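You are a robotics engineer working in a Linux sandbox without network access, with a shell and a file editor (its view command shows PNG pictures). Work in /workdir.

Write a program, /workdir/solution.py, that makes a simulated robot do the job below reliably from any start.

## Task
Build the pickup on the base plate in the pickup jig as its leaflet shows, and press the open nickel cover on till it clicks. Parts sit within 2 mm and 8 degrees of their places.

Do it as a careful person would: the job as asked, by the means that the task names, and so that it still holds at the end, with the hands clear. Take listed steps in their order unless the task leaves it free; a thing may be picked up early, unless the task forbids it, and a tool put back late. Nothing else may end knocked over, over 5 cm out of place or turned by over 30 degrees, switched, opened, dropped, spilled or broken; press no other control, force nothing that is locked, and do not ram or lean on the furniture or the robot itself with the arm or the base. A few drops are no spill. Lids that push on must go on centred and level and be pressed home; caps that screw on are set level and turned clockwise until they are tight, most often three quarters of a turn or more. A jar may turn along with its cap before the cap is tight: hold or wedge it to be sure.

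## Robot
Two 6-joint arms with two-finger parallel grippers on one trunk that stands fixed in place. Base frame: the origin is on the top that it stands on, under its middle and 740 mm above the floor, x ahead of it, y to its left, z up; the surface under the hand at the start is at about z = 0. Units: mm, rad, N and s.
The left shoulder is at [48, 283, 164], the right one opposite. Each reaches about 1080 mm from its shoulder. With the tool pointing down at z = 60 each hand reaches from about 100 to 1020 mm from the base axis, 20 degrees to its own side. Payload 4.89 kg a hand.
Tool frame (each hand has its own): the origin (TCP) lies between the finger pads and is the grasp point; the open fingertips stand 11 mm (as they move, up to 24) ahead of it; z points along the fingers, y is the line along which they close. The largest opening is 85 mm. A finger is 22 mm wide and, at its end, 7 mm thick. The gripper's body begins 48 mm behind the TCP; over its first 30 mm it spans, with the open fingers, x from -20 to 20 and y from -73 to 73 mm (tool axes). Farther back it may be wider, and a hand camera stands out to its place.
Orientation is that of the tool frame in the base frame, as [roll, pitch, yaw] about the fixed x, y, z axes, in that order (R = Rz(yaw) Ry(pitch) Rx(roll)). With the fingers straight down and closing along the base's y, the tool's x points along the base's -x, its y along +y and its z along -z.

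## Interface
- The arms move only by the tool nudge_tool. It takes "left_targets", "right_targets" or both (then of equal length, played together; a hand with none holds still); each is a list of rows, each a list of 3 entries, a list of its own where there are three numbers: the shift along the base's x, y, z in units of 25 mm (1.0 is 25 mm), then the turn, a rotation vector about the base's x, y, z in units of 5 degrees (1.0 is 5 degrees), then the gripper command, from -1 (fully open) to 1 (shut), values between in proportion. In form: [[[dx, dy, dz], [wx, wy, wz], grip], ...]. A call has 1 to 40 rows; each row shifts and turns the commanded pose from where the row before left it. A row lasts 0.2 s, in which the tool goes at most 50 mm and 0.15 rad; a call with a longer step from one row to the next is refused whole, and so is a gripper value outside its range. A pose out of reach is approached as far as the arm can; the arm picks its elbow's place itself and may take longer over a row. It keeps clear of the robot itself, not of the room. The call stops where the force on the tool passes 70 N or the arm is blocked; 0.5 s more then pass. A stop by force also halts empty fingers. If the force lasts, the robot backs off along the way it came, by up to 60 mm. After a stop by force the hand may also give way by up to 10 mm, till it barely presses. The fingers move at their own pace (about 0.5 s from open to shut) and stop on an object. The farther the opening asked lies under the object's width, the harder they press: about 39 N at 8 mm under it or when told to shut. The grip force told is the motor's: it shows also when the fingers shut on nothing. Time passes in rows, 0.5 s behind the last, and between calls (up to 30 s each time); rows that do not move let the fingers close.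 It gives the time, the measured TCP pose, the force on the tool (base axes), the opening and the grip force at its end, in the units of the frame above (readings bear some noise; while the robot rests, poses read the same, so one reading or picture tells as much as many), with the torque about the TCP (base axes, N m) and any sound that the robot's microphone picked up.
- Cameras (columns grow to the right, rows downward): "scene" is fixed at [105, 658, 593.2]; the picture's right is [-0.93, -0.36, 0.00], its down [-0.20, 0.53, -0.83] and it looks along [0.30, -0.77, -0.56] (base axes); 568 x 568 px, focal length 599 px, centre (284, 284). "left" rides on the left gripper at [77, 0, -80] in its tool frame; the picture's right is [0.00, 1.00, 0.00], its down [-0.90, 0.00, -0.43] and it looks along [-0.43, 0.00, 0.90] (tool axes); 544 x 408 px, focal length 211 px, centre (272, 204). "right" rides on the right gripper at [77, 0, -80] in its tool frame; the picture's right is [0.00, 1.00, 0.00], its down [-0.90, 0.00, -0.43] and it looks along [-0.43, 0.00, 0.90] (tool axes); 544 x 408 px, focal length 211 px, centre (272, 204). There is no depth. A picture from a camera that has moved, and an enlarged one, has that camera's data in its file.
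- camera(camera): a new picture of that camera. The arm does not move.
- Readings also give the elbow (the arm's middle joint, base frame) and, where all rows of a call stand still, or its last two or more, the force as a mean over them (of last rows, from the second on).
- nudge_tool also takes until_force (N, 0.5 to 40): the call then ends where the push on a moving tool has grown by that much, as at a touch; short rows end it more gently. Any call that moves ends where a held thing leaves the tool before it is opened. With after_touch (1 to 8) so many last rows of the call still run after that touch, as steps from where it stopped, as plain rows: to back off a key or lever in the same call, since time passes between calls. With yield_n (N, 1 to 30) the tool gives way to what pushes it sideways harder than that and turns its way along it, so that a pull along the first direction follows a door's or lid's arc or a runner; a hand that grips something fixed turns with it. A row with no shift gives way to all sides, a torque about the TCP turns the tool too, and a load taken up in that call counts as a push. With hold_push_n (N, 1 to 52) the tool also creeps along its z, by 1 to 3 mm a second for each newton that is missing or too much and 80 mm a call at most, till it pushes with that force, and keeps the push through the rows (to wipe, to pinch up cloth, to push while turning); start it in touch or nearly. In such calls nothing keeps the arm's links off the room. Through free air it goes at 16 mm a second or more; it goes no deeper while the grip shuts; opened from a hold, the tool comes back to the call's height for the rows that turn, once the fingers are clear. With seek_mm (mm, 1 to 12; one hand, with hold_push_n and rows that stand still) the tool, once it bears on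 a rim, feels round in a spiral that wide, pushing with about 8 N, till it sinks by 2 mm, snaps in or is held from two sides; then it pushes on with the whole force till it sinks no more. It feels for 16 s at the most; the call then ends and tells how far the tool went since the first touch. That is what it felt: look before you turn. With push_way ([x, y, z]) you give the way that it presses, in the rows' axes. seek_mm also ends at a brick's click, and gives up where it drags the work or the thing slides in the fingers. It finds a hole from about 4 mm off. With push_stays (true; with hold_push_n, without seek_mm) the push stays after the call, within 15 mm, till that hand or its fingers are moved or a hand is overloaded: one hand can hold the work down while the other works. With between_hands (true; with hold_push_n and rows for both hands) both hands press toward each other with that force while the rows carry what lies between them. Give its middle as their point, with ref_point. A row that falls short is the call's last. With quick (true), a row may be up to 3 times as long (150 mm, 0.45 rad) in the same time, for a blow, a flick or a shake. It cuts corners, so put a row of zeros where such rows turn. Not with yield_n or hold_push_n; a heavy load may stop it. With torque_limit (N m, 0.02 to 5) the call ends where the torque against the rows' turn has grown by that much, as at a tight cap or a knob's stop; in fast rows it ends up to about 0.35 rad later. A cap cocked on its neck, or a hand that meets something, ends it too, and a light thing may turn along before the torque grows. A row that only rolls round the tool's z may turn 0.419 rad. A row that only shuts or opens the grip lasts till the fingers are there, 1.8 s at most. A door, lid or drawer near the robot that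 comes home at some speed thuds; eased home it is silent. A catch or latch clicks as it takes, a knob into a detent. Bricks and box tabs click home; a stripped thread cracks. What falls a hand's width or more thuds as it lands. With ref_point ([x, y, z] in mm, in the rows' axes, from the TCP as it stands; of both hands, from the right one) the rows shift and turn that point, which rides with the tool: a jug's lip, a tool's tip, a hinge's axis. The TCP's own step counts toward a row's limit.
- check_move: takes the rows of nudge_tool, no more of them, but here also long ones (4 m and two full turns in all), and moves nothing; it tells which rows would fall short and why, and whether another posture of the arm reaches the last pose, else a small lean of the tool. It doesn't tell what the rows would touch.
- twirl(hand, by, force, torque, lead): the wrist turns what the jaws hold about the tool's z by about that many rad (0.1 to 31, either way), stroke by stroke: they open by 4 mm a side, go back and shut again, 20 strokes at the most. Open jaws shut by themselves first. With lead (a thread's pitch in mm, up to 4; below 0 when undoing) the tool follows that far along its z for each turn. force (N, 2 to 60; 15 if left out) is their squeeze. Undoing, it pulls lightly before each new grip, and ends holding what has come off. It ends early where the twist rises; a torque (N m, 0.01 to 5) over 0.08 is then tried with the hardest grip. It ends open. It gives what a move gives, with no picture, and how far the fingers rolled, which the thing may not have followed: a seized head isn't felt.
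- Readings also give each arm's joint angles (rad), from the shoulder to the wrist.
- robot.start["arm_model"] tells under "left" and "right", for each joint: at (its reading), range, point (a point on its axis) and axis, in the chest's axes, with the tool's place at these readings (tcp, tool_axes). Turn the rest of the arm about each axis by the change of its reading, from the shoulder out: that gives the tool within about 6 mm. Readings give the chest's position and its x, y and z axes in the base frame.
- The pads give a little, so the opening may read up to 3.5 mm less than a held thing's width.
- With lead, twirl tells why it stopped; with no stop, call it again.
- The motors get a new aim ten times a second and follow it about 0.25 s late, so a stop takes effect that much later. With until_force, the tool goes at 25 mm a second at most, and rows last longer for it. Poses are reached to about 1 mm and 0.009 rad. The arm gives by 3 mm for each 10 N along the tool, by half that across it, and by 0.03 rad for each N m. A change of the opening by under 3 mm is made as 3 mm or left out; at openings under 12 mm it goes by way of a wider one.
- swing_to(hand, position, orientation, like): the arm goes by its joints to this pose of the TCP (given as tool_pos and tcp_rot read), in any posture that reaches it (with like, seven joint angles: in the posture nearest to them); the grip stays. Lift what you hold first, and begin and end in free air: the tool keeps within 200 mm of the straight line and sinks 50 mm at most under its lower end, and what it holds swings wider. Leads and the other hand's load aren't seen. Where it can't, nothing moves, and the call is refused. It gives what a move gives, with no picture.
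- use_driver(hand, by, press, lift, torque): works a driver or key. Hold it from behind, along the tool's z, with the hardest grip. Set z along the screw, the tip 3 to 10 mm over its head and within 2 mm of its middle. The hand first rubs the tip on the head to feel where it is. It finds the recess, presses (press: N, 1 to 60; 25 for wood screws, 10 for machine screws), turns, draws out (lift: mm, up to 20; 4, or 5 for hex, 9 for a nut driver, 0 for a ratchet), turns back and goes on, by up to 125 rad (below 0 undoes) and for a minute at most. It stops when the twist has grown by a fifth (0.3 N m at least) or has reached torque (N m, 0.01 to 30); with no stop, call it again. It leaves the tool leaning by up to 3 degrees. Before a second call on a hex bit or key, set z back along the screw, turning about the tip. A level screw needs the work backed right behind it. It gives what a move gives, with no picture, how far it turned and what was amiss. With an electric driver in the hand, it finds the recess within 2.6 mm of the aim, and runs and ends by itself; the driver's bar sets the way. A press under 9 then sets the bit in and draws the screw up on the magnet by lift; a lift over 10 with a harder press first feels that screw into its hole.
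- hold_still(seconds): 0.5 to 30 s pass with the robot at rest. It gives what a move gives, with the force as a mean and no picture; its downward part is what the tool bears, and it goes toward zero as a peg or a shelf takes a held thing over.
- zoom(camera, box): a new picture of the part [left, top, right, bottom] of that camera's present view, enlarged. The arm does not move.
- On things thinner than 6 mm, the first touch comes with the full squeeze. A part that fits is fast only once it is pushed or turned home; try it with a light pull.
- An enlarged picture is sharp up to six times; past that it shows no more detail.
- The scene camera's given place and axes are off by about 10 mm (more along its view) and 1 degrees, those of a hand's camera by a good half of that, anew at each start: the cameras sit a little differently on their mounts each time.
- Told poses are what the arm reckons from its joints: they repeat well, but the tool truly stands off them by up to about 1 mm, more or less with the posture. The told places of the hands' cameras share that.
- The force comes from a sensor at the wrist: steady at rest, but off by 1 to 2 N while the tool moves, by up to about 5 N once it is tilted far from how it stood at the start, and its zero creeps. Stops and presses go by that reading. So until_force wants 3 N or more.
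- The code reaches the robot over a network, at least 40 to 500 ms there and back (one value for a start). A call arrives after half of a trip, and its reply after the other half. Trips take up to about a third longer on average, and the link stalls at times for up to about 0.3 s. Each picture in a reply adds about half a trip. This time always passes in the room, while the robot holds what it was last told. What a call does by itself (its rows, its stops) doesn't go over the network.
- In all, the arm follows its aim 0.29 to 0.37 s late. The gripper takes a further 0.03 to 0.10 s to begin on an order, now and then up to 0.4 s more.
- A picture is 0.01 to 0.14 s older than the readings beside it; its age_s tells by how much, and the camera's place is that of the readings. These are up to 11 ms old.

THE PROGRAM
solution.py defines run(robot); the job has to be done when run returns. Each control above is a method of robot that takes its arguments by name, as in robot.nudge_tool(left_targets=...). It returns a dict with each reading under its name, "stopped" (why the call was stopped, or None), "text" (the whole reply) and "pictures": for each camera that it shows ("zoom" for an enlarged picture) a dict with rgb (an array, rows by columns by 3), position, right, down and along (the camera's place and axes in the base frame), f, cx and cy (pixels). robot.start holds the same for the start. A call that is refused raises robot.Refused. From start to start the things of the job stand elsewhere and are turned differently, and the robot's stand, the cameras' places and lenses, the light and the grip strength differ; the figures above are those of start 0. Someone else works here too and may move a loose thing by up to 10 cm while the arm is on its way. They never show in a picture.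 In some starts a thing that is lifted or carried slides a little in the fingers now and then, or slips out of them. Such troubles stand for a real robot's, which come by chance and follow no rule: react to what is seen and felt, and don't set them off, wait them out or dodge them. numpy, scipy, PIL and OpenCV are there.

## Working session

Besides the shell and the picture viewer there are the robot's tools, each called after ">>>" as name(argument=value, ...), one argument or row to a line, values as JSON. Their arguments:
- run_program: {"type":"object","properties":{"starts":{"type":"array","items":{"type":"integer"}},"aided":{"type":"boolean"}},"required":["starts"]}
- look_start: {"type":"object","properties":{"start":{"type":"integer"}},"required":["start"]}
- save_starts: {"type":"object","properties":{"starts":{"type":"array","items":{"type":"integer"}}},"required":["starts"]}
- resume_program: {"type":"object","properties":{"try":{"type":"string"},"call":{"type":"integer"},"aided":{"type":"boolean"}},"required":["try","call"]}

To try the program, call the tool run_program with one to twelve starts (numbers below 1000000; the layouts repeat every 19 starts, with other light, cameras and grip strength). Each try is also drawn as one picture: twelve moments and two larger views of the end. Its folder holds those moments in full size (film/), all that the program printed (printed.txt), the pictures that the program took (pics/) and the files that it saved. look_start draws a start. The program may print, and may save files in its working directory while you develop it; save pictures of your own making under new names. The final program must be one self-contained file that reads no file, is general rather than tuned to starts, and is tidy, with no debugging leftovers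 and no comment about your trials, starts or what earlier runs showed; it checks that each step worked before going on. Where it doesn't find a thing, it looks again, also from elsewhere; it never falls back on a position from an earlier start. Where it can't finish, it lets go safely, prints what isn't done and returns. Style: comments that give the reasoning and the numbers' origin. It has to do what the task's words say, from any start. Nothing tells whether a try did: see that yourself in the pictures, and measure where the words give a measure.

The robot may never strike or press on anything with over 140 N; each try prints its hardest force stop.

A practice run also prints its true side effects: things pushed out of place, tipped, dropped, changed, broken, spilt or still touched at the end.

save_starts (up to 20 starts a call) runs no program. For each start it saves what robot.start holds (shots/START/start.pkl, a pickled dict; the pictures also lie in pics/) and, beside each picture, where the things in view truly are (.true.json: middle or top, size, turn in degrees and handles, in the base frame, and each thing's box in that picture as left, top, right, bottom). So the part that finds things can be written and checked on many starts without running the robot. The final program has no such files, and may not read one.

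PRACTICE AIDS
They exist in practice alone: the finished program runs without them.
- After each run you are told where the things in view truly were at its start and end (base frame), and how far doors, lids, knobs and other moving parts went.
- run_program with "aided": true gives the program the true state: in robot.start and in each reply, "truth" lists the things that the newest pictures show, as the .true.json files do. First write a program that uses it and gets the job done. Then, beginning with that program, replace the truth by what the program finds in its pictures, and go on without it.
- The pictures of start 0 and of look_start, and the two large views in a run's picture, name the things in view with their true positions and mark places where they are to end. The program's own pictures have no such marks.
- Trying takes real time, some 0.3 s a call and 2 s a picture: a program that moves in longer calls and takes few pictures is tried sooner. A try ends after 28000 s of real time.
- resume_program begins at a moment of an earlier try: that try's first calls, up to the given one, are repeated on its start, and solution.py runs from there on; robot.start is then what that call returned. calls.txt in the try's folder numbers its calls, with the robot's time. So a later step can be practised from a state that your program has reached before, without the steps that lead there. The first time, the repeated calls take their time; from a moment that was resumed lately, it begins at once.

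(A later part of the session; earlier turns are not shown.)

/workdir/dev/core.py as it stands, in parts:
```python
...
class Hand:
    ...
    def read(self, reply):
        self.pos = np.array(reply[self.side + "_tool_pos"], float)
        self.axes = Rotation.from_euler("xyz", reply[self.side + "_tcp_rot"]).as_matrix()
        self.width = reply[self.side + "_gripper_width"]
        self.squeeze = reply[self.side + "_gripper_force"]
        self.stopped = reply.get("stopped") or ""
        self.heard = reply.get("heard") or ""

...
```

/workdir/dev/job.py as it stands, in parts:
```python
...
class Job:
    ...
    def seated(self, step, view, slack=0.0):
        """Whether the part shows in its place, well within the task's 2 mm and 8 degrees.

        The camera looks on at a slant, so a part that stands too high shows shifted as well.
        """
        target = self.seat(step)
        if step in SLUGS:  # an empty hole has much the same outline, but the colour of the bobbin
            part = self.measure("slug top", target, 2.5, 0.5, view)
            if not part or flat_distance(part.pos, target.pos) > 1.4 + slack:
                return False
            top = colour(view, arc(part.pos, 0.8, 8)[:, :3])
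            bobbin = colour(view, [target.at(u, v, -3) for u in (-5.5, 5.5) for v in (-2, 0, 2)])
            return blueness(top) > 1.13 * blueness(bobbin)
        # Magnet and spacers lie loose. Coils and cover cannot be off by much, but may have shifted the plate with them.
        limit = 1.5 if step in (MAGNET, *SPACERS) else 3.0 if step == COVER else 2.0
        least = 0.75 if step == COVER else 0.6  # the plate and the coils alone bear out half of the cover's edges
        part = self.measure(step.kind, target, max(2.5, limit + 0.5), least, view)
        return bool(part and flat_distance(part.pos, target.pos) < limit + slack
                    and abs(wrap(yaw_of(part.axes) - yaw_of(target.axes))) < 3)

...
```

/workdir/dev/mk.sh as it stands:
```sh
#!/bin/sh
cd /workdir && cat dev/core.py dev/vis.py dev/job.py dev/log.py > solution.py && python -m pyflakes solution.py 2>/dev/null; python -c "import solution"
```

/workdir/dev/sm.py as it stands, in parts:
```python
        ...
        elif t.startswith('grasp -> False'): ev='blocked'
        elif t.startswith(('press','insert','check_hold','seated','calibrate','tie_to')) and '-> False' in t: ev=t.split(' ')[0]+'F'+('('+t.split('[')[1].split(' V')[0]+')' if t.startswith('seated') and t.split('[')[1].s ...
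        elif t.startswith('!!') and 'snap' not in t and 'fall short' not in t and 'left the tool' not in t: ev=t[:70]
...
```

```bash
cd /workdir; cat > dev/st5.py <<'E'
import glob,re,sys,numpy as np
rows={}
for d in sorted(sum((glob.glob('/workdir/runs/%s*'%p) for p in sys.argv[1:]),[])):
    L=open(d+'/log.txt').read().split('\n')
    P=lambda l:np.array([float(x) for x in re.search(r'fit P\((\S+) (\S+) \S+ y(\S+)',l).groups()])
    for i,l in enumerate(L):
        m=re.search(r'line_up \[(spacer|magnet)\((\S+), 0\)\].* at \[(\S+) (\S+)',l)
        if not m: continue
        lo=L[i+1]; left=float(re.search(r'-> (\S+)',lo)[1])-2.5
        if 'True' not in L[i+2]: continue
        pl0=[P(x) for x in L[:i] if 'match plate' in x and 'fit' in x][-1]
        j=next(k for k in range(i,len(L)) if 'seated' in L[k])
        Q=[x for x in L[j-4:j] if 'match plate' in x and 'fit' in x]
        if 'fit' not in L[j-1] or not Q: continue
        pl,sp=P(Q[-1]),P(L[j-1]); e=sp-pl; e[0]-=float(m[2]); e[2]=(e[2]+90)%180-90
        tx=float(m[3])-pl0[0]; ty=float(m[4])-pl0[1]
        rows.setdefault(m[1]+m[2],[]).append((left,*e,tx,ty,*(pl-pl0)[:2],d[-3:]))
for k,v in rows.items():
    a=np.array([x[:-1] for x in v]); print(k,len(v),'mean',a.mean(0).round(2),'sd',a.std(0).round(2))
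    for x in sorted(v)[::-1][:7]: print('   left %.1f err %.1f %.1f %.1f tool %.1f %.1f plate moved %.1f %.1f %s'%x)
    print('   worst');
    for x in sorted(v,key=lambda x:-np.hypot(x[1],x[2]))[:6]: print('   left %.1f err %.1f %.1f %.1f tool %.1f %.1f plate moved %.1f %.1f %s'%x)
E
python dev/st5.py 036 037 038 039 040
```

```text
magnet0 53 mean [ 0.11  0.12  0.04  0.14 -0.25  0.1   0.12  0.19] sd [0.32 0.47 0.49 0.4  0.95 0.76 1.08 0.88]
   left 1.2 err 0.5 -0.1 0.2 tool -2.2 0.9 plate moved -3.2 0.3 t61
   left 0.8 err 0.1 -0.9 0.5 tool -0.1 -0.7 plate moved -0.2 -0.9 130
   left 0.6 err 0.9 0.5 -0.4 tool 0.6 0.0 plate moved 0.3 0.5 122
   left 0.6 err 0.1 0.1 -0.3 tool -0.2 0.9 plate moved -0.1 0.1 134
   left 0.6 err 0.1 -0.5 -0.5 tool -0.6 0.1 plate moved 0.5 0.7 t71
   left 0.5 err -0.1 -0.2 0.3 tool -2.0 -0.6 plate moved -1.8 -0.5 104
   left 0.5 err 1.1 -0.8 0.7 tool -0.0 -0.1 plate moved 0.3 -0.7 t77
   worst
   left -0.4 err -1.4 0.8 -0.1 tool 0.3 1.3 plate moved 0.4 -1.5 110
   left 0.5 err 1.1 -0.8 0.7 tool -0.0 -0.1 plate moved 0.3 -0.7 t77
   left -0.0 err 1.0 0.8 0.4 tool -1.1 -0.3 plate moved -1.1 0.4 123
   left 0.3 err -0.5 0.9 0.2 tool -1.4 0.5 plate moved -0.8 0.1 111
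   left 0.1 err -0.9 0.5 0.0 tool 0.4 -1.3 plate moved 1.8 0.5 114
   left -0.1 err -0.5 -0.9 -0.1 tool 0.6 -1.0 plate moved 1.7 0.4 t59
spacer-12.6 52 mean [ 7.400e-01 -4.100e-01 -1.000e-01  1.600e-01 -2.282e+01  1.000e-02
  8.000e-02 -3.000e-02] sd [0.68 0.42 0.47 0.69 0.76 0.36 0.19 0.44]
   left 2.0 err -0.6 0.7 -0.1 tool -24.3 -0.0 plate moved -0.0 -0.6 100
   left 2.0 err 0.8 0.2 -0.2 tool -20.9 -0.1 plate moved 0.1 -0.1 t61
   left 2.0 err -1.0 0.5 1.6 tool -23.2 -0.0 plate moved -0.2 0.2 t56
   left 1.8 err -0.4 -0.1 0.4 tool -22.2 0.6 plate moved -0.1 0.7 118
   left 1.6 err 0.3 -0.0 -0.3 tool -23.3 -0.5 plate moved 0.4 -0.6 131
   left 1.6 err -0.5 -0.3 0.6 tool -22.6 0.2 plate moved -0.1 0.3 t77
   left 1.6 err -0.8 -0.8 -0.5 tool -23.4 0.0 plate moved -0.1 0.4 t66
   worst
   left 1.1 err -0.5 -1.3 -0.7 tool -22.4 -0.2 plate moved 0.1 0.6 114
   left -0.3 err -1.1 -0.5 0.4 tool -23.7 -0.1 plate moved -0.1 -0.1 103
   left 0.8 err -1.1 0.5 0.0 tool -22.3 0.4 plate moved 0.1 0.4 115
   left 0.6 err 0.0 -1.2 0.1 tool -23.8 -0.7 plate moved -0.2 -0.2 t65
   left 0.9 err -1.2 0.2 -1.0 tool -22.8 -0.8 plate moved 0.2 -1.0 110
   left 0.2 err -0.7 1.0 0.8 tool -22.7 1.0 plate moved 0.1 0.5 t55
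spacer12.6 52 mean [ 8.000e-01 -1.900e-01 -1.400e-01  1.000e-02  2.249e+01  4.000e-02
  5.000e-02  2.000e-02] sd [0.65 0.47 0.47 0.54 0.6  0.39 0.2  0.37]
   left 2.3 err -0.8 0.1 -0.2 tool 22.5 -0.6 plate moved -0.0 -0.4 t57
   left 2.1 err -0.3 0.7 0.9 tool 22.7 -0.4 plate moved 0.2 -0.7 106
   left 1.9 err -0.6 -1.7 -1.7 tool 22.0 -0.5 plate moved 0.2 1.0 135
   left 1.9 err -0.7 -0.1 -0.6 tool 22.8 -0.0 plate moved -0.1 0.4 t61
   left 1.8 err -0.5 -0.1 0.2 tool 22.2 -0.5 plate moved 0.3 -0.5 t60
   left 1.8 err 0.9 0.6 0.3 tool 23.5 0.4 plate moved 0.3 -0.4 130
   left 1.7 err -0.5 0.2 -1.0 tool 22.7 -1.2 plate moved -0.1 -0.5 102
   worst
   left 1.9 err -0.6 -1.7 -1.7 tool 22.0 -0.5 plate moved 0.2 1.0 135
   left 1.2 err -1.4 -0.4 0.0 tool 21.7 0.4 plate moved 0.2 0.2 108
   left 0.8 err 1.2 0.3 0.2 tool 23.2 -0.3 plate moved -0.4 -0.2 107
   left 1.8 err 0.9 0.6 0.3 tool 23.5 0.4 plate moved 0.3 -0.4 130
   left 1.5 err 0.2 -1.1 -0.5 tool 22.0 0.5 plate moved 0.1 0.3 109
   left 0.2 err 1.0 0.1 0.0 tool 21.3 -0.3 plate moved -0.7 -0.0 127
```

```bash
cd /workdir; sed -i 's/limit = 1.5 if step in/limit = 1.4 if step in/' dev/job.py; sed -i "s/'press','insert'/'press','insert'/" dev/sm.py; sh dev/mk.sh
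```

```text
(no output)
```

>>> run_program(
  starts=[136,137,138,139,140,141,142,143,144,145,146,147],
)

```text
start 136: the program ran to its end; ended at 827 s after 573 calls; force stops 0; side effects: none; picture: runs/049_start136/film.png
truly, at the start (base frame, mm): bar magnet middle [279.0, 205.0, 16.0], turned -90.0 degrees; maple spacer middle [228.0, 200.0, 16.0], turned -90.0 degrees; maple spacer middle [312.0, 200.0, 16.0], turned -90.0 degrees; cream slug coil middle [426.0, 158.0, 6.0], turned 102.0 degrees; pole slug middle [371.0, 150.0, 7.0], turned -53.0 degrees; pole slug middle [371.0, -91.0, 7.0], turned -105.0 degrees; pole slug middle [336.0, -192.0, 7.0], turned 148.0 degrees; pole slug middle [408.0, 103.0, 7.0], turned 62.0 degrees; pole slug middle [332.0, -218.0, 7.0], turned -146.0 degrees; pole slug middle [258.0, -195.0, 7.0], turned -166.0 degrees; open nickel cover middle [152.0, -81.0, 9.0], turned 63.0 degrees; pickup leaflet middle [578.0, 84.0, 133.0], turned -91.0 degrees; cracked bridge middle [305.0, -300.0, 8.0], turned -90.0 degrees; pickup base plate middle [291.0, 37.0, 24.0], turned -90.0 degrees; resonator leaflet middle [579.0, -550.0, 133.0], turned -90.0 degrees; brass tuner washer middle [350.0, 390.0, 15.0], turned -90.0 degrees
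truly, at the end (base frame, mm): bar magnet middle [284.0, 51.0, 28.0], turned -90.0 degrees; maple spacer middle [296.0, 51.0, 28.0], turned -90.0 degrees; maple spacer middle [272.0, 51.0, 28.0], turned -89.0 degrees; cream slug coil middle [275.0, 51.0, 35.0], turned 90.0 degrees; black screw coil middle [294.0, 51.0, 35.0], turned -91.0 degrees; pole slug middle [275.0, 35.0, 38.0], turned -43.0 degrees; pole slug middle [274.0, 25.0, 38.0], turned -104.0 degrees; pole slug middle [275.0, 56.0, 38.0], turned 105.0 degrees; pole slug middle [274.0, 46.0, 38.0], turned 102.0 degrees; pole slug middle [275.0, 65.0, 38.0], turned -134.0 degrees; pole slug middle [275.0, 75.0, 38.0], turned -152.0 degrees; open nickel cover middle [284.0, 51.0, 35.0], turned 90.0 degrees; pickup base plate middle [290.0, 38.0, 24.0], turned -90.0 degrees; pickup leaflet middle [578.0, 84.0, 133.0], turned -91.0 degrees; ukulele tuner middle [269.0, 368.0, 21.0], turned -90.0 degrees; tuner nut middle [200.0, 368.0, 3.0], turned -90.0 degrees
 calls 573 t 826.9 retries 2

start 137: the program ran to its end; ended at 981 s after 728 calls; force stops 0; side effects: none; picture: runs/049_start137/film.png
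truly, at the start (base frame, mm): bar magnet middle [320.0, 250.0, 16.0], turned -90.0 degrees; maple spacer middle [278.0, 250.0, 16.0], turned -90.0 degrees; maple spacer middle [360.0, 249.0, 16.0], turned -86.0 degrees; cream slug coil middle [414.0, -42.0, 6.0], turned -130.0 degrees; black screw coil middle [208.0, -7.0, 6.0], turned 85.0 degrees; pole slug middle [432.0, 11.0, 7.0], turned -99.0 degrees; open nickel cover middle [451.0, 147.0, 9.0], turned 107.0 degrees; pickup leaflet middle [623.0, 120.0, 133.0], turned -91.0 degrees; pickup base plate middle [341.0, 87.0, 24.0], turned -90.0 degrees; brass tuner washer middle [400.0, 440.0, 15.0], turned -90.0 degrees; brass tuner washer middle [400.0, 480.0, 15.0], turned -90.0 degrees; brass thumb screw middle [320.0, -347.0, 62.0], turned -90.0 degrees; ukulele tuner middle [319.0, 418.0, 21.0], turned -90.0 degrees; cracked bridge middle [355.0, -250.0, 8.0], turned -90.0 degrees; brass tuner washer middle [400.0, 520.0, 15.0], turned -90.0 degrees; ukulele tuner middle [319.0, 468.0, 21.0], turned -90.0 degrees
truly, at the end (base frame, mm): bar magnet middle [335.0, 100.0, 28.0], turned -90.0 degrees; maple spacer middle [348.0, 99.0, 28.0], turned -90.0 degrees; maple spacer middle [322.0, 100.0, 28.0], turned -91.0 degrees; cream slug coil middle [325.0, 100.0, 35.0], turned -90.0 degrees; black screw coil middle [344.0, 101.0, 35.0], turned 90.0 degrees; pole slug middle [325.0, 125.0, 38.0], turned 44.0 degrees; pole slug middle [325.0, 116.0, 38.0], turned 79.0 degrees; pole slug middle [326.0, 75.0, 38.0], turned -135.0 degrees; pole slug middle [326.0, 95.0, 38.0], turned -104.0 degrees; pole slug middle [326.0, 105.0, 38.0], turned -178.0 degrees; pole slug middle [325.0, 85.0, 38.0], turned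 131.0 degrees; open nickel cover middle [335.0, 100.0, 35.0], turned 90.0 degrees; pickup base plate middle [341.0, 87.0, 24.0], turned -90.0 degrees; pickup leaflet middle [623.0, 120.0, 133.0], turned -91.0 degrees; ukulele tuner middle [319.0, 418.0, 21.0], turned -90.0 degrees; tuner nut middle [250.0, 418.0, 3.0], turned -90.0 degrees
 calls 728 t 981.2 retries 5

start 138: the program ran to its end; ended at 1354 s after 798 calls; force stops 0; side effects: none; picture: runs/049_start138/film.png
truly, at the start (base frame, mm): bar magnet middle [315.0, 45.0, 16.0], turned -91.0 degrees; maple spacer middle [278.0, 50.0, 16.0], turned -90.0 degrees; maple spacer middle [354.0, 52.0, 16.0], turned -89.0 degrees; cream slug coil middle [191.0, -1.0, 6.0], turned -165.0 degrees; black screw coil middle [175.0, -70.0, 6.0], turned -73.0 degrees; pole slug middle [423.0, -10.0, 7.0], turned -131.0 degrees; pole slug middle [494.0, -139.0, 7.0], turned 163.0 degrees; open nickel cover middle [434.0, -197.0, 9.0], turned 46.0 degrees; pickup leaflet middle [623.0, 19.0, 133.0], turned -91.0 degrees; brass tuner washer middle [400.0, 240.0, 15.0], turned -90.0 degrees; brass tuner washer middle [400.0, 280.0, 15.0], turned -90.0 degrees; brass tuner washer middle [400.0, 320.0, 15.0], turned -90.0 degrees; white bone nut middle [465.0, 375.0, 5.0], turned -90.0 degrees; brass tuner washer middle [400.0, 360.0, 15.0], turned -90.0 degrees; tuner leaflet middle [629.0, 510.0, 133.0], turned -90.0 degrees; ukulele tuner middle [319.0, 218.0, 21.0], turned -90.0 degrees
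truly, at the end (base frame, mm): bar magnet middle [335.0, -100.0, 28.0], turned 90.0 degrees; maple spacer middle [322.0, -100.0, 28.0], turned 90.0 degrees; maple spacer middle [347.0, -100.0, 28.0], turned 89.0 degrees; cream slug coil middle [191.0, -1.0, 6.0], turned -165.0 degrees; black screw coil middle [175.0, -70.0, 6.0], turned -73.0 degrees; open nickel cover middle [434.0, -197.0, 9.0], turned 46.0 degrees; pickup base plate middle [341.0, -113.0, 24.0], turned -90.0 degrees; pickup leaflet middle [640.0, 18.0, 133.0], turned -88.0 degrees; ukulele tuner middle [319.0, 218.0, 21.0], turned -90.0 degrees; brass tuner washer middle [400.0, 240.0, 15.0], turned -90.0 degrees; tuner nut middle [250.0, 218.0, 3.0], turned -90.0 degrees; cracked bridge middle [355.0, -450.0, 8.0], turned -90.0 degrees; ukulele tuner middle [319.0, 268.0, 21.0], turned -90.0 degrees; brass tuner washer middle [400.0, 280.0, 15.0], turned -90.0 degrees; tuner nut middle [250.0, 268.0, 3.0], turned -90.0 degrees
Stopped: the black coil could not be put in its place. Not done: black coil, cream coil, slug, slug, slug, slug, slug, slug, cover, the cover's click.
 calls 798 t 1353.9 retries 48

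start 139: the program ran to its end; ended at 807 s after 632 calls; force stops 0; side effects: none; picture: runs/049_start139/film.png
truly, at the start (base frame, mm): bar magnet middle [325.0, 153.0, 16.0], turned -90.0 degrees; maple spacer middle [284.0, 150.0, 16.0], turned -91.0 degrees; maple spacer middle [362.0, 150.0, 16.0], turned -90.0 degrees; cream slug coil middle [227.0, 54.0, 6.0], turned -55.0 degrees; black screw coil middle [450.0, -4.0, 6.0], turned 78.0 degrees; pole slug middle [475.0, 75.0, 7.0], turned 6.0 degrees; pole slug middle [375.0, -87.0, 7.0], turned 162.0 degrees; pole slug middle [182.0, -234.0, 7.0], turned 58.0 degrees; pole slug middle [498.0, -109.0, 7.0], turned -84.0 degrees; pole slug middle [149.0, -19.0, 7.0], turned 48.0 degrees; open nickel cover middle [416.0, -229.0, 9.0], turned 80.0 degrees; pickup leaflet middle [629.0, 0.0, 133.0], turned -90.0 degrees; brass tuner washer middle [400.0, 340.0, 15.0], turned -90.0 degrees; cracked bridge middle [355.0, -350.0, 8.0], turned -90.0 degrees; brass tuner washer middle [400.0, 380.0, 15.0], turned -90.0 degrees; brass thumb screw middle [320.0, -447.0, 62.0], turned -90.0 degrees
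truly, at the end (base frame, mm): bar magnet middle [336.0, 0.0, 28.0], turned 90.0 degrees; maple spacer middle [347.0, 1.0, 28.0], turned -90.0 degrees; maple spacer middle [322.0, 1.0, 28.0], turned -90.0 degrees; cream slug coil middle [326.0, 1.0, 35.0], turned -90.0 degrees; black screw coil middle [344.0, 1.0, 35.0], turned 90.0 degrees; pole slug middle [326.0, 6.0, 38.0], turned 9.0 degrees; pole slug middle [326.0, -13.0, 38.0], turned -168.0 degrees; pole slug middle [326.0, 17.0, 38.0], turned 72.0 degrees; pole slug middle [326.0, -3.0, 38.0], turned -30.0 degrees; pole slug middle [325.0, -23.0, 38.0], turned -84.0 degrees; pole slug middle [326.0, 27.0, 38.0], turned 47.0 degrees; open nickel cover middle [335.0, 1.0, 35.0], turned 90.0 degrees; pickup base plate middle [341.0, -12.0, 24.0], turned -90.0 degrees; pickup leaflet middle [629.0, 0.0, 133.0], turned -90.0 degrees; ukulele tuner middle [319.0, 318.0, 21.0], turned -90.0 degrees; tuner nut middle [250.0, 318.0, 3.0], turned -90.0 degrees
 calls 632 t 806.6 retries 2

start 140: the program ran to its end; ended at 724 s after 489 calls; force stops 0; side effects: none; picture: runs/049_start140/film.png
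truly, at the start (base frame, mm): bar magnet middle [273.0, 99.0, 16.0], turned -81.0 degrees; maple spacer middle [228.0, 100.0, 16.0], turned -90.0 degrees; maple spacer middle [312.0, 100.0, 16.0], turned -90.0 degrees; cream slug coil middle [127.0, -129.0, 6.0], turned 11.0 degrees; black screw coil middle [399.0, -35.0, 6.0], turned -109.0 degrees; pole slug middle [378.0, -126.0, 7.0], turned 173.0 degrees; pole slug middle [419.0, 25.0, 7.0], turned 6.0 degrees; open nickel cover middle [160.0, 27.0, 9.0], turned 12.0 degrees; pickup leaflet middle [579.0, -50.0, 133.0], turned -90.0 degrees; cracked bridge middle [305.0, -400.0, 8.0], turned -90.0 degrees; resonator leaflet middle [579.0, -650.0, 133.0], turned -90.0 degrees; cover plate middle [270.0, -570.0, 66.0], turned -90.0 degrees; resonator ukulele middle [270.0, -727.0, 39.0], turned -90.0 degrees; brass tuner washer middle [350.0, 290.0, 15.0], turned -90.0 degrees; brass tuner washer middle [350.0, 330.0, 15.0], turned -90.0 degrees; pickup base plate middle [291.0, -63.0, 24.0], turned -90.0 degrees
truly, at the end (base frame, mm): bar magnet middle [286.0, -51.0, 28.0], turned -90.0 degrees; maple spacer middle [273.0, -52.0, 28.0], turned 90.0 degrees; maple spacer middle [298.0, -51.0, 28.0], turned 91.0 degrees; cream slug coil middle [276.0, -51.0, 35.0], turned 90.0 degrees; black screw coil middle [295.0, -51.0, 35.0], turned -90.0 degrees; pole slug middle [276.0, -46.0, 38.0], turned -156.0 degrees; pole slug middle [276.0, -36.0, 38.0], turned -169.0 degrees; pole slug middle [277.0, -76.0, 38.0], turned 145.0 degrees; pole slug middle [276.0, -26.0, 38.0], turned 7.0 degrees; pole slug middle [276.0, -56.0, 38.0], turned -3.0 degrees; pole slug middle [277.0, -66.0, 38.0], turned -135.0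 degrees; open nickel cover middle [285.0, -51.0, 35.0], turned 90.0 degrees; pickup base plate middle [291.0, -64.0, 24.0], turned -90.0 degrees; pickup leaflet middle [579.0, -50.0, 133.0], turned -90.0 degrees; ukulele tuner middle [269.0, 268.0, 21.0], turned -90.0 degrees; tuner nut middle [200.0, 268.0, 3.0], turned -90.0 degrees
 calls 489 t 724.1 retries 0

start 141: the program ran to its end; ended at 1528 s after 1161 calls; force stops 0; side effects: none; picture: runs/049_start141/film.png
truly, at the start (base frame, mm): bar magnet middle [307.0, 52.0, 16.0], turned -90.0 degrees; maple spacer middle [278.0, 50.0, 16.0], turned -90.0 degrees; maple spacer middle [362.0, 50.0, 16.0], turned -90.0 degrees; cream slug coil middle [460.0, -30.0, 6.0], turned 147.0 degrees; black screw coil middle [473.0, -241.0, 6.0], turned -133.0 degrees; pole slug middle [373.0, 2.0, 6.0], turned -61.0 degrees; pole slug middle [256.0, -135.0, 7.0], turned 93.0 degrees; pole slug middle [244.0, -169.0, 7.0], turned 51.0 degrees; pole slug middle [402.0, 13.0, 7.0], turned 135.0 degrees; pole slug middle [389.0, -200.0, 7.0], turned 69.0 degrees; open nickel cover middle [446.0, -113.0, 9.0], turned 67.0 degrees; pickup leaflet middle [629.0, -100.0, 133.0], turned -90.0 degrees; pickup base plate middle [341.0, -113.0, 24.0], turned -90.0 degrees; tuner leaflet middle [629.0, 510.0, 133.0], turned -90.0 degrees; white bone nut middle [465.0, 375.0, 5.0], turned -90.0 degrees; brass tuner washer middle [400.0, 240.0, 15.0], turned -90.0 degrees
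truly, at the end (base frame, mm): bar magnet middle [336.0, -101.0, 28.0], turned -90.0 degrees; maple spacer middle [348.0, -102.0, 28.0], turned -90.0 degrees; maple spacer middle [323.0, -101.0, 28.0], turned -89.0 degrees; cream slug coil middle [327.0, -101.0, 35.0], turned 90.0 degrees; black screw coil middle [345.0, -102.0, 35.0], turned -90.0 degrees; pole slug middle [327.0, -86.0, 38.0], turned -11.0 degrees; pole slug middle [327.0, -116.0, 38.0], turned 93.0 degrees; pole slug middle [327.0, -96.0, 38.0], turned 25.0 degrees; pole slug middle [327.0, -76.0, 38.0], turned -104.0 degrees; pole slug middle [327.0, -126.0, 38.0], turned 119.0 degrees; pole slug middle [327.0, -106.0, 38.0], turned 70.0 degrees; open nickel cover middle [335.0, -101.0, 35.0], turned 90.0 degrees; pickup base plate middle [341.0, -114.0, 24.0], turned -90.0 degrees; pickup leaflet middle [629.0, -100.0, 133.0], turned -90.0 degrees; ukulele tuner middle [319.0, 218.0, 21.0], turned -90.0 degrees; tuner nut middle [250.0, 218.0, 3.0], turned -90.0 degrees
 calls 1161 t 1528.4 retries 6

start 142: the program ran to its end; ended at 1074 s after 678 calls; force stops 0; side effects: none; picture: runs/049_start142/film.png
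truly, at the start (base frame, mm): bar magnet middle [270.0, 200.0, 16.0], turned -90.0 degrees; maple spacer middle [228.0, 200.0, 16.0], turned -90.0 degrees; maple spacer middle [312.0, 200.0, 16.0], turned -90.0 degrees; cream slug coil middle [97.0, 78.0, 6.0], turned 132.0 degrees; black screw coil middle [392.0, 205.0, 6.0], turned 176.0 degrees; pole slug middle [370.0, 104.0, 7.0], turned 176.0 degrees; pole slug middle [449.0, 222.0, 7.0], turned -137.0 degrees; open nickel cover middle [293.0, 310.0, 9.0], turned -8.0 degrees; pickup leaflet middle [579.0, 50.0, 133.0], turned -90.0 degrees; brass tuner washer middle [350.0, 390.0, 15.0], turned -90.0 degrees; brass tuner washer middle [350.0, 430.0, 15.0], turned -90.0 degrees; brass tuner washer middle [350.0, 470.0, 15.0], turned -90.0 degrees; white bone nut middle [415.0, 525.0, 5.0], turned -90.0 degrees; brass tuner washer middle [350.0, 510.0, 15.0], turned -90.0 degrees; tuner leaflet middle [579.0, 660.0, 133.0], turned -90.0 degrees; cracked bridge middle [305.0, -300.0, 8.0], turned -90.0 degrees
truly, at the end (base frame, mm): bar magnet middle [286.0, 50.0, 28.0], turned 90.0 degrees; maple spacer middle [273.0, 50.0, 28.0], turned 90.0 degrees; maple spacer middle [297.0, 51.0, 28.0], turned 90.0 degrees; cream slug coil middle [277.0, 50.0, 35.0], turned 90.0 degrees; black screw coil middle [295.0, 51.0, 35.0], turned 90.0 degrees; pole slug middle [276.0, 65.0, 38.0], turned -135.0 degrees; pole slug middle [276.0, 76.0, 38.0], turned 174.0 degrees; pole slug middle [276.0, 35.0, 38.0], turned -115.0 degrees; pole slug middle [277.0, 55.0, 38.0], turned -132.0 degrees; pole slug middle [277.0, 45.0, 38.0], turned 162.0 degrees; pole slug middle [277.0, 25.0, 38.0], turned -162.0 degrees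; open nickel cover middle [285.0, 50.0, 35.0], turned 90.0 degrees; pickup base plate middle [291.0, 37.0, 24.0], turned -90.0 degrees; pickup leaflet middle [579.0, 50.0, 133.0], turned -90.0 degrees; ukulele tuner middle [269.0, 368.0, 21.0], turned -90.0 degrees; tuner nut middle [200.0, 368.0, 3.0], turned -90.0 degrees
 calls 678 t 1073.5 retries 2

start 143: the program ran to its end; ended at 886 s after 566 calls; force stops 0; side effects: none; picture: runs/049_start143/film.png
truly, at the start (base frame, mm): bar magnet middle [307.0, 144.0, 16.0], turned -84.0 degrees; maple spacer middle [278.0, 150.0, 16.0], turned -90.0 degrees; maple spacer middle [362.0, 150.0, 16.0], turned -90.0 degrees; cream slug coil middle [251.0, 2.0, 6.0], turned 109.0 degrees; black screw coil middle [460.0, 198.0, 6.0], turned 129.0 degrees; pole slug middle [430.0, -20.0, 7.0], turned -137.0 degrees; pole slug middle [489.0, -116.0, 7.0], turned 123.0 degrees; pole slug middle [230.0, -165.0, 7.0], turned 91.0 degrees; open nickel cover middle [170.0, -212.0, 9.0], turned -35.0 degrees; pickup leaflet middle [613.0, -21.0, 133.0], turned -90.0 degrees; brass tuner washer middle [400.0, 340.0, 15.0], turned -90.0 degrees; brass tuner washer middle [400.0, 380.0, 15.0], turned -90.0 degrees; brass tuner washer middle [400.0, 420.0, 15.0], turned -90.0 degrees; white bone nut middle [465.0, 475.0, 5.0], turned -90.0 degrees; tuner leaflet middle [629.0, 610.0, 133.0], turned -90.0 degrees; brass tuner washer middle [400.0, 460.0, 15.0], turned -90.0 degrees
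truly, at the end (base frame, mm): bar magnet middle [335.0, -2.0, 28.0], turned -90.0 degrees; maple spacer middle [323.0, -2.0, 28.0], turned 90.0 degrees; maple spacer middle [349.0, -1.0, 28.0], turned -90.0 degrees; cream slug coil middle [327.0, -1.0, 35.0], turned 90.0 degrees; black screw coil middle [345.0, -1.0, 35.0], turned 90.0 degrees; pole slug middle [327.0, -7.0, 38.0], turned -154.0 degrees; pole slug middle [327.0, 23.0, 38.0], turned 104.0 degrees; pole slug middle [327.0, -17.0, 38.0], turned -137.0 degrees; pole slug middle [326.0, 13.0, 38.0], turned 138.0 degrees; pole slug middle [327.0, -27.0, 38.0], turned 91.0 degrees; pole slug middle [327.0, 3.0, 38.0], turned 16.0 degrees; open nickel cover middle [336.0, -1.0, 35.0], turned -90.0 degrees; pickup base plate middle [341.0, -14.0, 24.0], turned -90.0 degrees; pickup leaflet middle [613.0, -21.0, 133.0], turned -90.0 degrees; ukulele tuner middle [319.0, 318.0, 21.0], turned -90.0 degrees; tuner nut middle [250.0, 318.0, 3.0], turned -90.0 degrees
 calls 566 t 886.0 retries 0

start 144: the program ran to its end; ended at 740 s after 570 calls; force stops 0; side effects: none; picture: runs/049_start144/film.png
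truly, at the start (base frame, mm): bar magnet middle [313.0, 156.0, 16.0], turned -87.0 degrees; maple spacer middle [278.0, 150.0, 16.0], turned -90.0 degrees; maple spacer middle [362.0, 150.0, 16.0], turned -90.0 degrees; cream slug coil middle [503.0, 1.0, 6.0], turned 92.0 degrees; black screw coil middle [214.0, -184.0, 6.0], turned -157.0 degrees; pole slug middle [445.0, -75.0, 7.0], turned -87.0 degrees; pole slug middle [405.0, -69.0, 7.0], turned -49.0 degrees; open nickel cover middle [234.0, 20.0, 9.0], turned 80.0 degrees; pickup leaflet middle [629.0, 0.0, 133.0], turned -90.0 degrees; brass tuner washer middle [400.0, 340.0, 15.0], turned -90.0 degrees; brass tuner washer middle [400.0, 380.0, 15.0], turned -90.0 degrees; brass tuner washer middle [400.0, 420.0, 15.0], turned -90.0 degrees; white bone nut middle [465.0, 475.0, 5.0], turned -90.0 degrees; ukulele tuner middle [319.0, 318.0, 21.0], turned -90.0 degrees; brass tuner washer middle [400.0, 460.0, 15.0], turned -90.0 degrees; ukulele tuner middle [319.0, 368.0, 21.0], turned -90.0 degrees
truly, at the end (base frame, mm): bar magnet middle [335.0, -1.0, 28.0], turned -90.0 degrees; maple spacer middle [321.0, 0.0, 28.0], turned 90.0 degrees; maple spacer middle [347.0, 0.0, 28.0], turned -90.0 degrees; cream slug coil middle [325.0, -1.0, 35.0], turned 90.0 degrees; black screw coil middle [344.0, 0.0, 35.0], turned -90.0 degrees; pole slug middle [325.0, -16.0, 38.0], turned 57.0 degrees; pole slug middle [325.0, -26.0, 38.0], turned 82.0 degrees; pole slug middle [325.0, -6.0, 38.0], turned -72.0 degrees; pole slug middle [325.0, 14.0, 38.0], turned -17.0 degrees; pole slug middle [325.0, 24.0, 38.0], turned 127.0 degrees; pole slug middle [325.0, 4.0, 38.0], turned -35.0 degrees; open nickel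 cover middle [334.0, -1.0, 35.0], turned 90.0 degrees; pickup base plate middle [340.0, -13.0, 24.0], turned -90.0 degrees; pickup leaflet middle [629.0, 0.0, 133.0], turned -90.0 degrees; ukulele tuner middle [319.0, 318.0, 21.0], turned -90.0 degrees; tuner nut middle [250.0, 318.0, 3.0], turned -90.0 degrees
 calls 570 t 739.8 retries 0

start 145: the program ran to its end; ended at 622 s after 475 calls; force stops 0; side effects: none; picture: runs/049_start145/film.png
truly, at the start (base frame, mm): bar magnet middle [312.0, 141.0, 16.0], turned -90.0 degrees; maple spacer middle [278.0, 150.0, 16.0], turned -90.0 degrees; maple spacer middle [341.0, 150.0, 16.0], turned -88.0 degrees; cream slug coil middle [230.0, 173.0, 6.0], turned 78.0 degrees; black screw coil middle [184.0, 65.0, 6.0], turned 148.0 degrees; pole slug middle [449.0, -265.0, 7.0], turned -28.0 degrees; pole slug middle [236.0, -213.0, 7.0], turned -29.0 degrees; pole slug middle [414.0, 32.0, 7.0], turned 62.0 degrees; pole slug middle [260.0, -125.0, 7.0], turned -9.0 degrees; pole slug middle [187.0, -93.0, 7.0], turned 96.0 degrees; pole slug middle [505.0, -160.0, 7.0], turned -142.0 degrees; open nickel cover middle [447.0, 182.0, 9.0], turned 115.0 degrees; pickup leaflet middle [629.0, 0.0, 133.0], turned -90.0 degrees; cracked bridge middle [355.0, -350.0, 8.0], turned -90.0 degrees; pickup base plate middle [341.0, -13.0, 24.0], turned -90.0 degrees; brass tuner washer middle [400.0, 340.0, 15.0], turned -90.0 degrees
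truly, at the end (base frame, mm): bar magnet middle [336.0, -1.0, 28.0], turned -90.0 degrees; maple spacer middle [322.0, 0.0, 28.0], turned 90.0 degrees; maple spacer middle [348.0, -1.0, 28.0], turned -89.0 degrees; cream slug coil middle [326.0, -1.0, 35.0], turned 90.0 degrees; black screw coil middle [345.0, -1.0, 35.0], turned 90.0 degrees; pole slug middle [326.0, 4.0, 38.0], turned -22.0 degrees; pole slug middle [326.0, 14.0, 38.0], turned -14.0 degrees; pole slug middle [326.0, -16.0, 38.0], turned 63.0 degrees; pole slug middle [325.0, -26.0, 38.0], turned -17.0 degrees; pole slug middle [326.0, 24.0, 38.0], turned 101.0 degrees; pole slug middle [326.0, -6.0, 38.0], turned -138.0 degrees; open nickel cover middle [335.0, -1.0, 35.0], turned 90.0 degrees; pickup base plate middle [341.0, -14.0, 24.0], turned -90.0 degrees; pickup leaflet middle [629.0, 0.0, 133.0], turned -90.0 degrees; ukulele tuner middle [319.0, 318.0, 21.0], turned -90.0 degrees; tuner nut middle [250.0, 318.0, 3.0], turned -90.0 degrees
 calls 475 t 622.4 retries 0

start 146: the program ran to its end; ended at 880 s after 501 calls; force stops 0; side effects: none; picture: runs/049_start146/film.png
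truly, at the start (base frame, mm): bar magnet middle [310.0, 42.0, 16.0], turned -94.0 degrees; maple spacer middle [278.0, 50.0, 16.0], turned -90.0 degrees; maple spacer middle [362.0, 50.0, 16.0], turned -90.0 degrees; cream slug coil middle [440.0, -26.0, 6.0], turned -123.0 degrees; black screw coil middle [199.0, -197.0, 6.0], turned 85.0 degrees; pole slug middle [423.0, -199.0, 7.0], turned -180.0 degrees; pole slug middle [429.0, 97.0, 7.0], turned -114.0 degrees; pole slug middle [401.0, -106.0, 7.0], turned 96.0 degrees; pole slug middle [238.0, -179.0, 7.0], turned 41.0 degrees; pole slug middle [493.0, 53.0, 7.0], turned -53.0 degrees; pole slug middle [394.0, -30.0, 7.0], turned 11.0 degrees; open nickel cover middle [436.0, -266.0, 9.0], turned 98.0 degrees; pickup leaflet middle [629.0, -100.0, 133.0], turned -90.0 degrees; brass tuner washer middle [400.0, 240.0, 15.0], turned -90.0 degrees; brass tuner washer middle [400.0, 280.0, 15.0], turned -90.0 degrees; brass tuner washer middle [400.0, 320.0, 15.0], turned -90.0 degrees
truly, at the end (base frame, mm): bar magnet middle [336.0, -101.0, 28.0], turned 90.0 degrees; maple spacer middle [348.0, -102.0, 28.0], turned -90.0 degrees; maple spacer middle [323.0, -101.0, 28.0], turned -90.0 degrees; cream slug coil middle [327.0, -102.0, 35.0], turned -90.0 degrees; black screw coil middle [345.0, -101.0, 35.0], turned 90.0 degrees; pole slug middle [326.0, -116.0, 38.0], turned 178.0 degrees; pole slug middle [327.0, -96.0, 38.0], turned -106.0 degrees; pole slug middle [327.0, -127.0, 38.0], turned 98.0 degrees; pole slug middle [326.0, -77.0, 38.0], turned 42.0 degrees; pole slug middle [326.0, -107.0, 38.0], turned -52.0 degrees; pole slug middle [327.0, -87.0, 38.0], turned 11.0 degrees; open nickel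 cover middle [335.0, -101.0, 35.0], turned 90.0 degrees; pickup base plate middle [341.0, -114.0, 24.0], turned -90.0 degrees; pickup leaflet middle [629.0, -100.0, 133.0], turned -90.0 degrees; ukulele tuner middle [319.0, 218.0, 21.0], turned -90.0 degrees; cracked bridge middle [355.0, -450.0, 8.0], turned -90.0 degrees
 calls 501 t 879.7 retries 0

start 147: the program ran to its end; ended at 916 s after 529 calls; force stops 0; side effects: none; picture: runs/049_start147/film.png
truly, at the start (base frame, mm): bar magnet middle [313.0, 152.0, 16.0], turned -79.0 degrees; maple spacer middle [278.0, 150.0, 16.0], turned -90.0 degrees; maple spacer middle [362.0, 150.0, 16.0], turned -90.0 degrees; cream slug coil middle [251.0, -110.0, 6.0], turned 62.0 degrees; black screw coil middle [185.0, 97.0, 6.0], turned -173.0 degrees; pole slug middle [403.0, -213.0, 7.0], turned -161.0 degrees; open nickel cover middle [473.0, -242.0, 9.0], turned -76.0 degrees; pickup leaflet middle [613.0, 88.0, 133.0], turned -85.0 degrees; brass thumb screw middle [320.0, -447.0, 62.0], turned -90.0 degrees; cracked bridge middle [355.0, -350.0, 8.0], turned -90.0 degrees; cover plate middle [320.0, -520.0, 66.0], turned -90.0 degrees; brass tuner washer middle [400.0, 340.0, 15.0], turned -90.0 degrees; brass thumb screw middle [320.0, -593.0, 62.0], turned -90.0 degrees; pickup base plate middle [341.0, -13.0, 24.0], turned -90.0 degrees; resonator leaflet middle [629.0, -600.0, 133.0], turned -90.0 degrees; resonator ukulele middle [320.0, -677.0, 39.0], turned -90.0 degrees
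truly, at the end (base frame, mm): bar magnet middle [336.0, -2.0, 28.0], turned -91.0 degrees; maple spacer middle [349.0, -1.0, 28.0], turned -92.0 degrees; maple spacer middle [324.0, 1.0, 28.0], turned -92.0 degrees; cream slug coil middle [327.0, 0.0, 35.0], turned 90.0 degrees; black screw coil middle [345.0, -1.0, 35.0], turned -90.0 degrees; pole slug middle [326.0, -25.0, 38.0], turned 133.0 degrees; pole slug middle [327.0, 15.0, 38.0], turned -102.0 degrees; pole slug middle [327.0, -5.0, 38.0], turned 64.0 degrees; pole slug middle [326.0, 5.0, 38.0], turned 107.0 degrees; pole slug middle [327.0, -15.0, 38.0], turned -145.0 degrees; pole slug middle [327.0, 25.0, 38.0], turned 18.0 degrees; open nickel cover middle [336.0, -1.0, 35.0], turned -90.0 degrees; pickup base plate middle [341.0, -14.0, 24.0], turned -90.0 degrees; pickup leaflet middle [613.0, 88.0, 133.0], turned -85.0 degrees; ukulele tuner middle [319.0, 318.0, 21.0], turned -90.0 degrees; tuner nut middle [250.0, 318.0, 3.0], turned -90.0 degrees
 calls 529 t 916.2 retries 0
```

```bash
cd /workdir && ls && wc -l dev/*.py
```

```text
dev
pics
runs
shots
solution.py
start0
tools_ls.py
    28 dev/cal0.py
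    25 dev/cal1.py
    36 dev/cal2.py
    54 dev/collect.py
   219 dev/core.py
   145 dev/core1.py
    19 dev/e_press.py
    14 dev/e_truth.py
    17 dev/e_truth2.py
    10 dev/e_truth3.py
    13 dev/e_truth4.py
    15 dev/e_truth5.py
   755 dev/job.py
   380 dev/job1.py
    34 dev/lib0.py
   102 dev/log.py
   125 dev/mech.py
     8 dev/mont.py
    36 dev/off.py
    12 dev/plot.py
     7 dev/pv.py
    22 dev/reconf.py
    11 dev/refing.py
    21 dev/rehold.py
    25 dev/res.py
    24 dev/sm.py
    22 dev/st.py
    12 dev/st2.py
    13 dev/st3.py
    19 dev/st4.py
    22 dev/st5.py
    13 dev/t_ov.py
    12 dev/t_ov2.py
     9 dev/tr.py
   268 dev/vis.py
    69 dev/vis0.py
   187 dev/vis1.py
  2803 total
```

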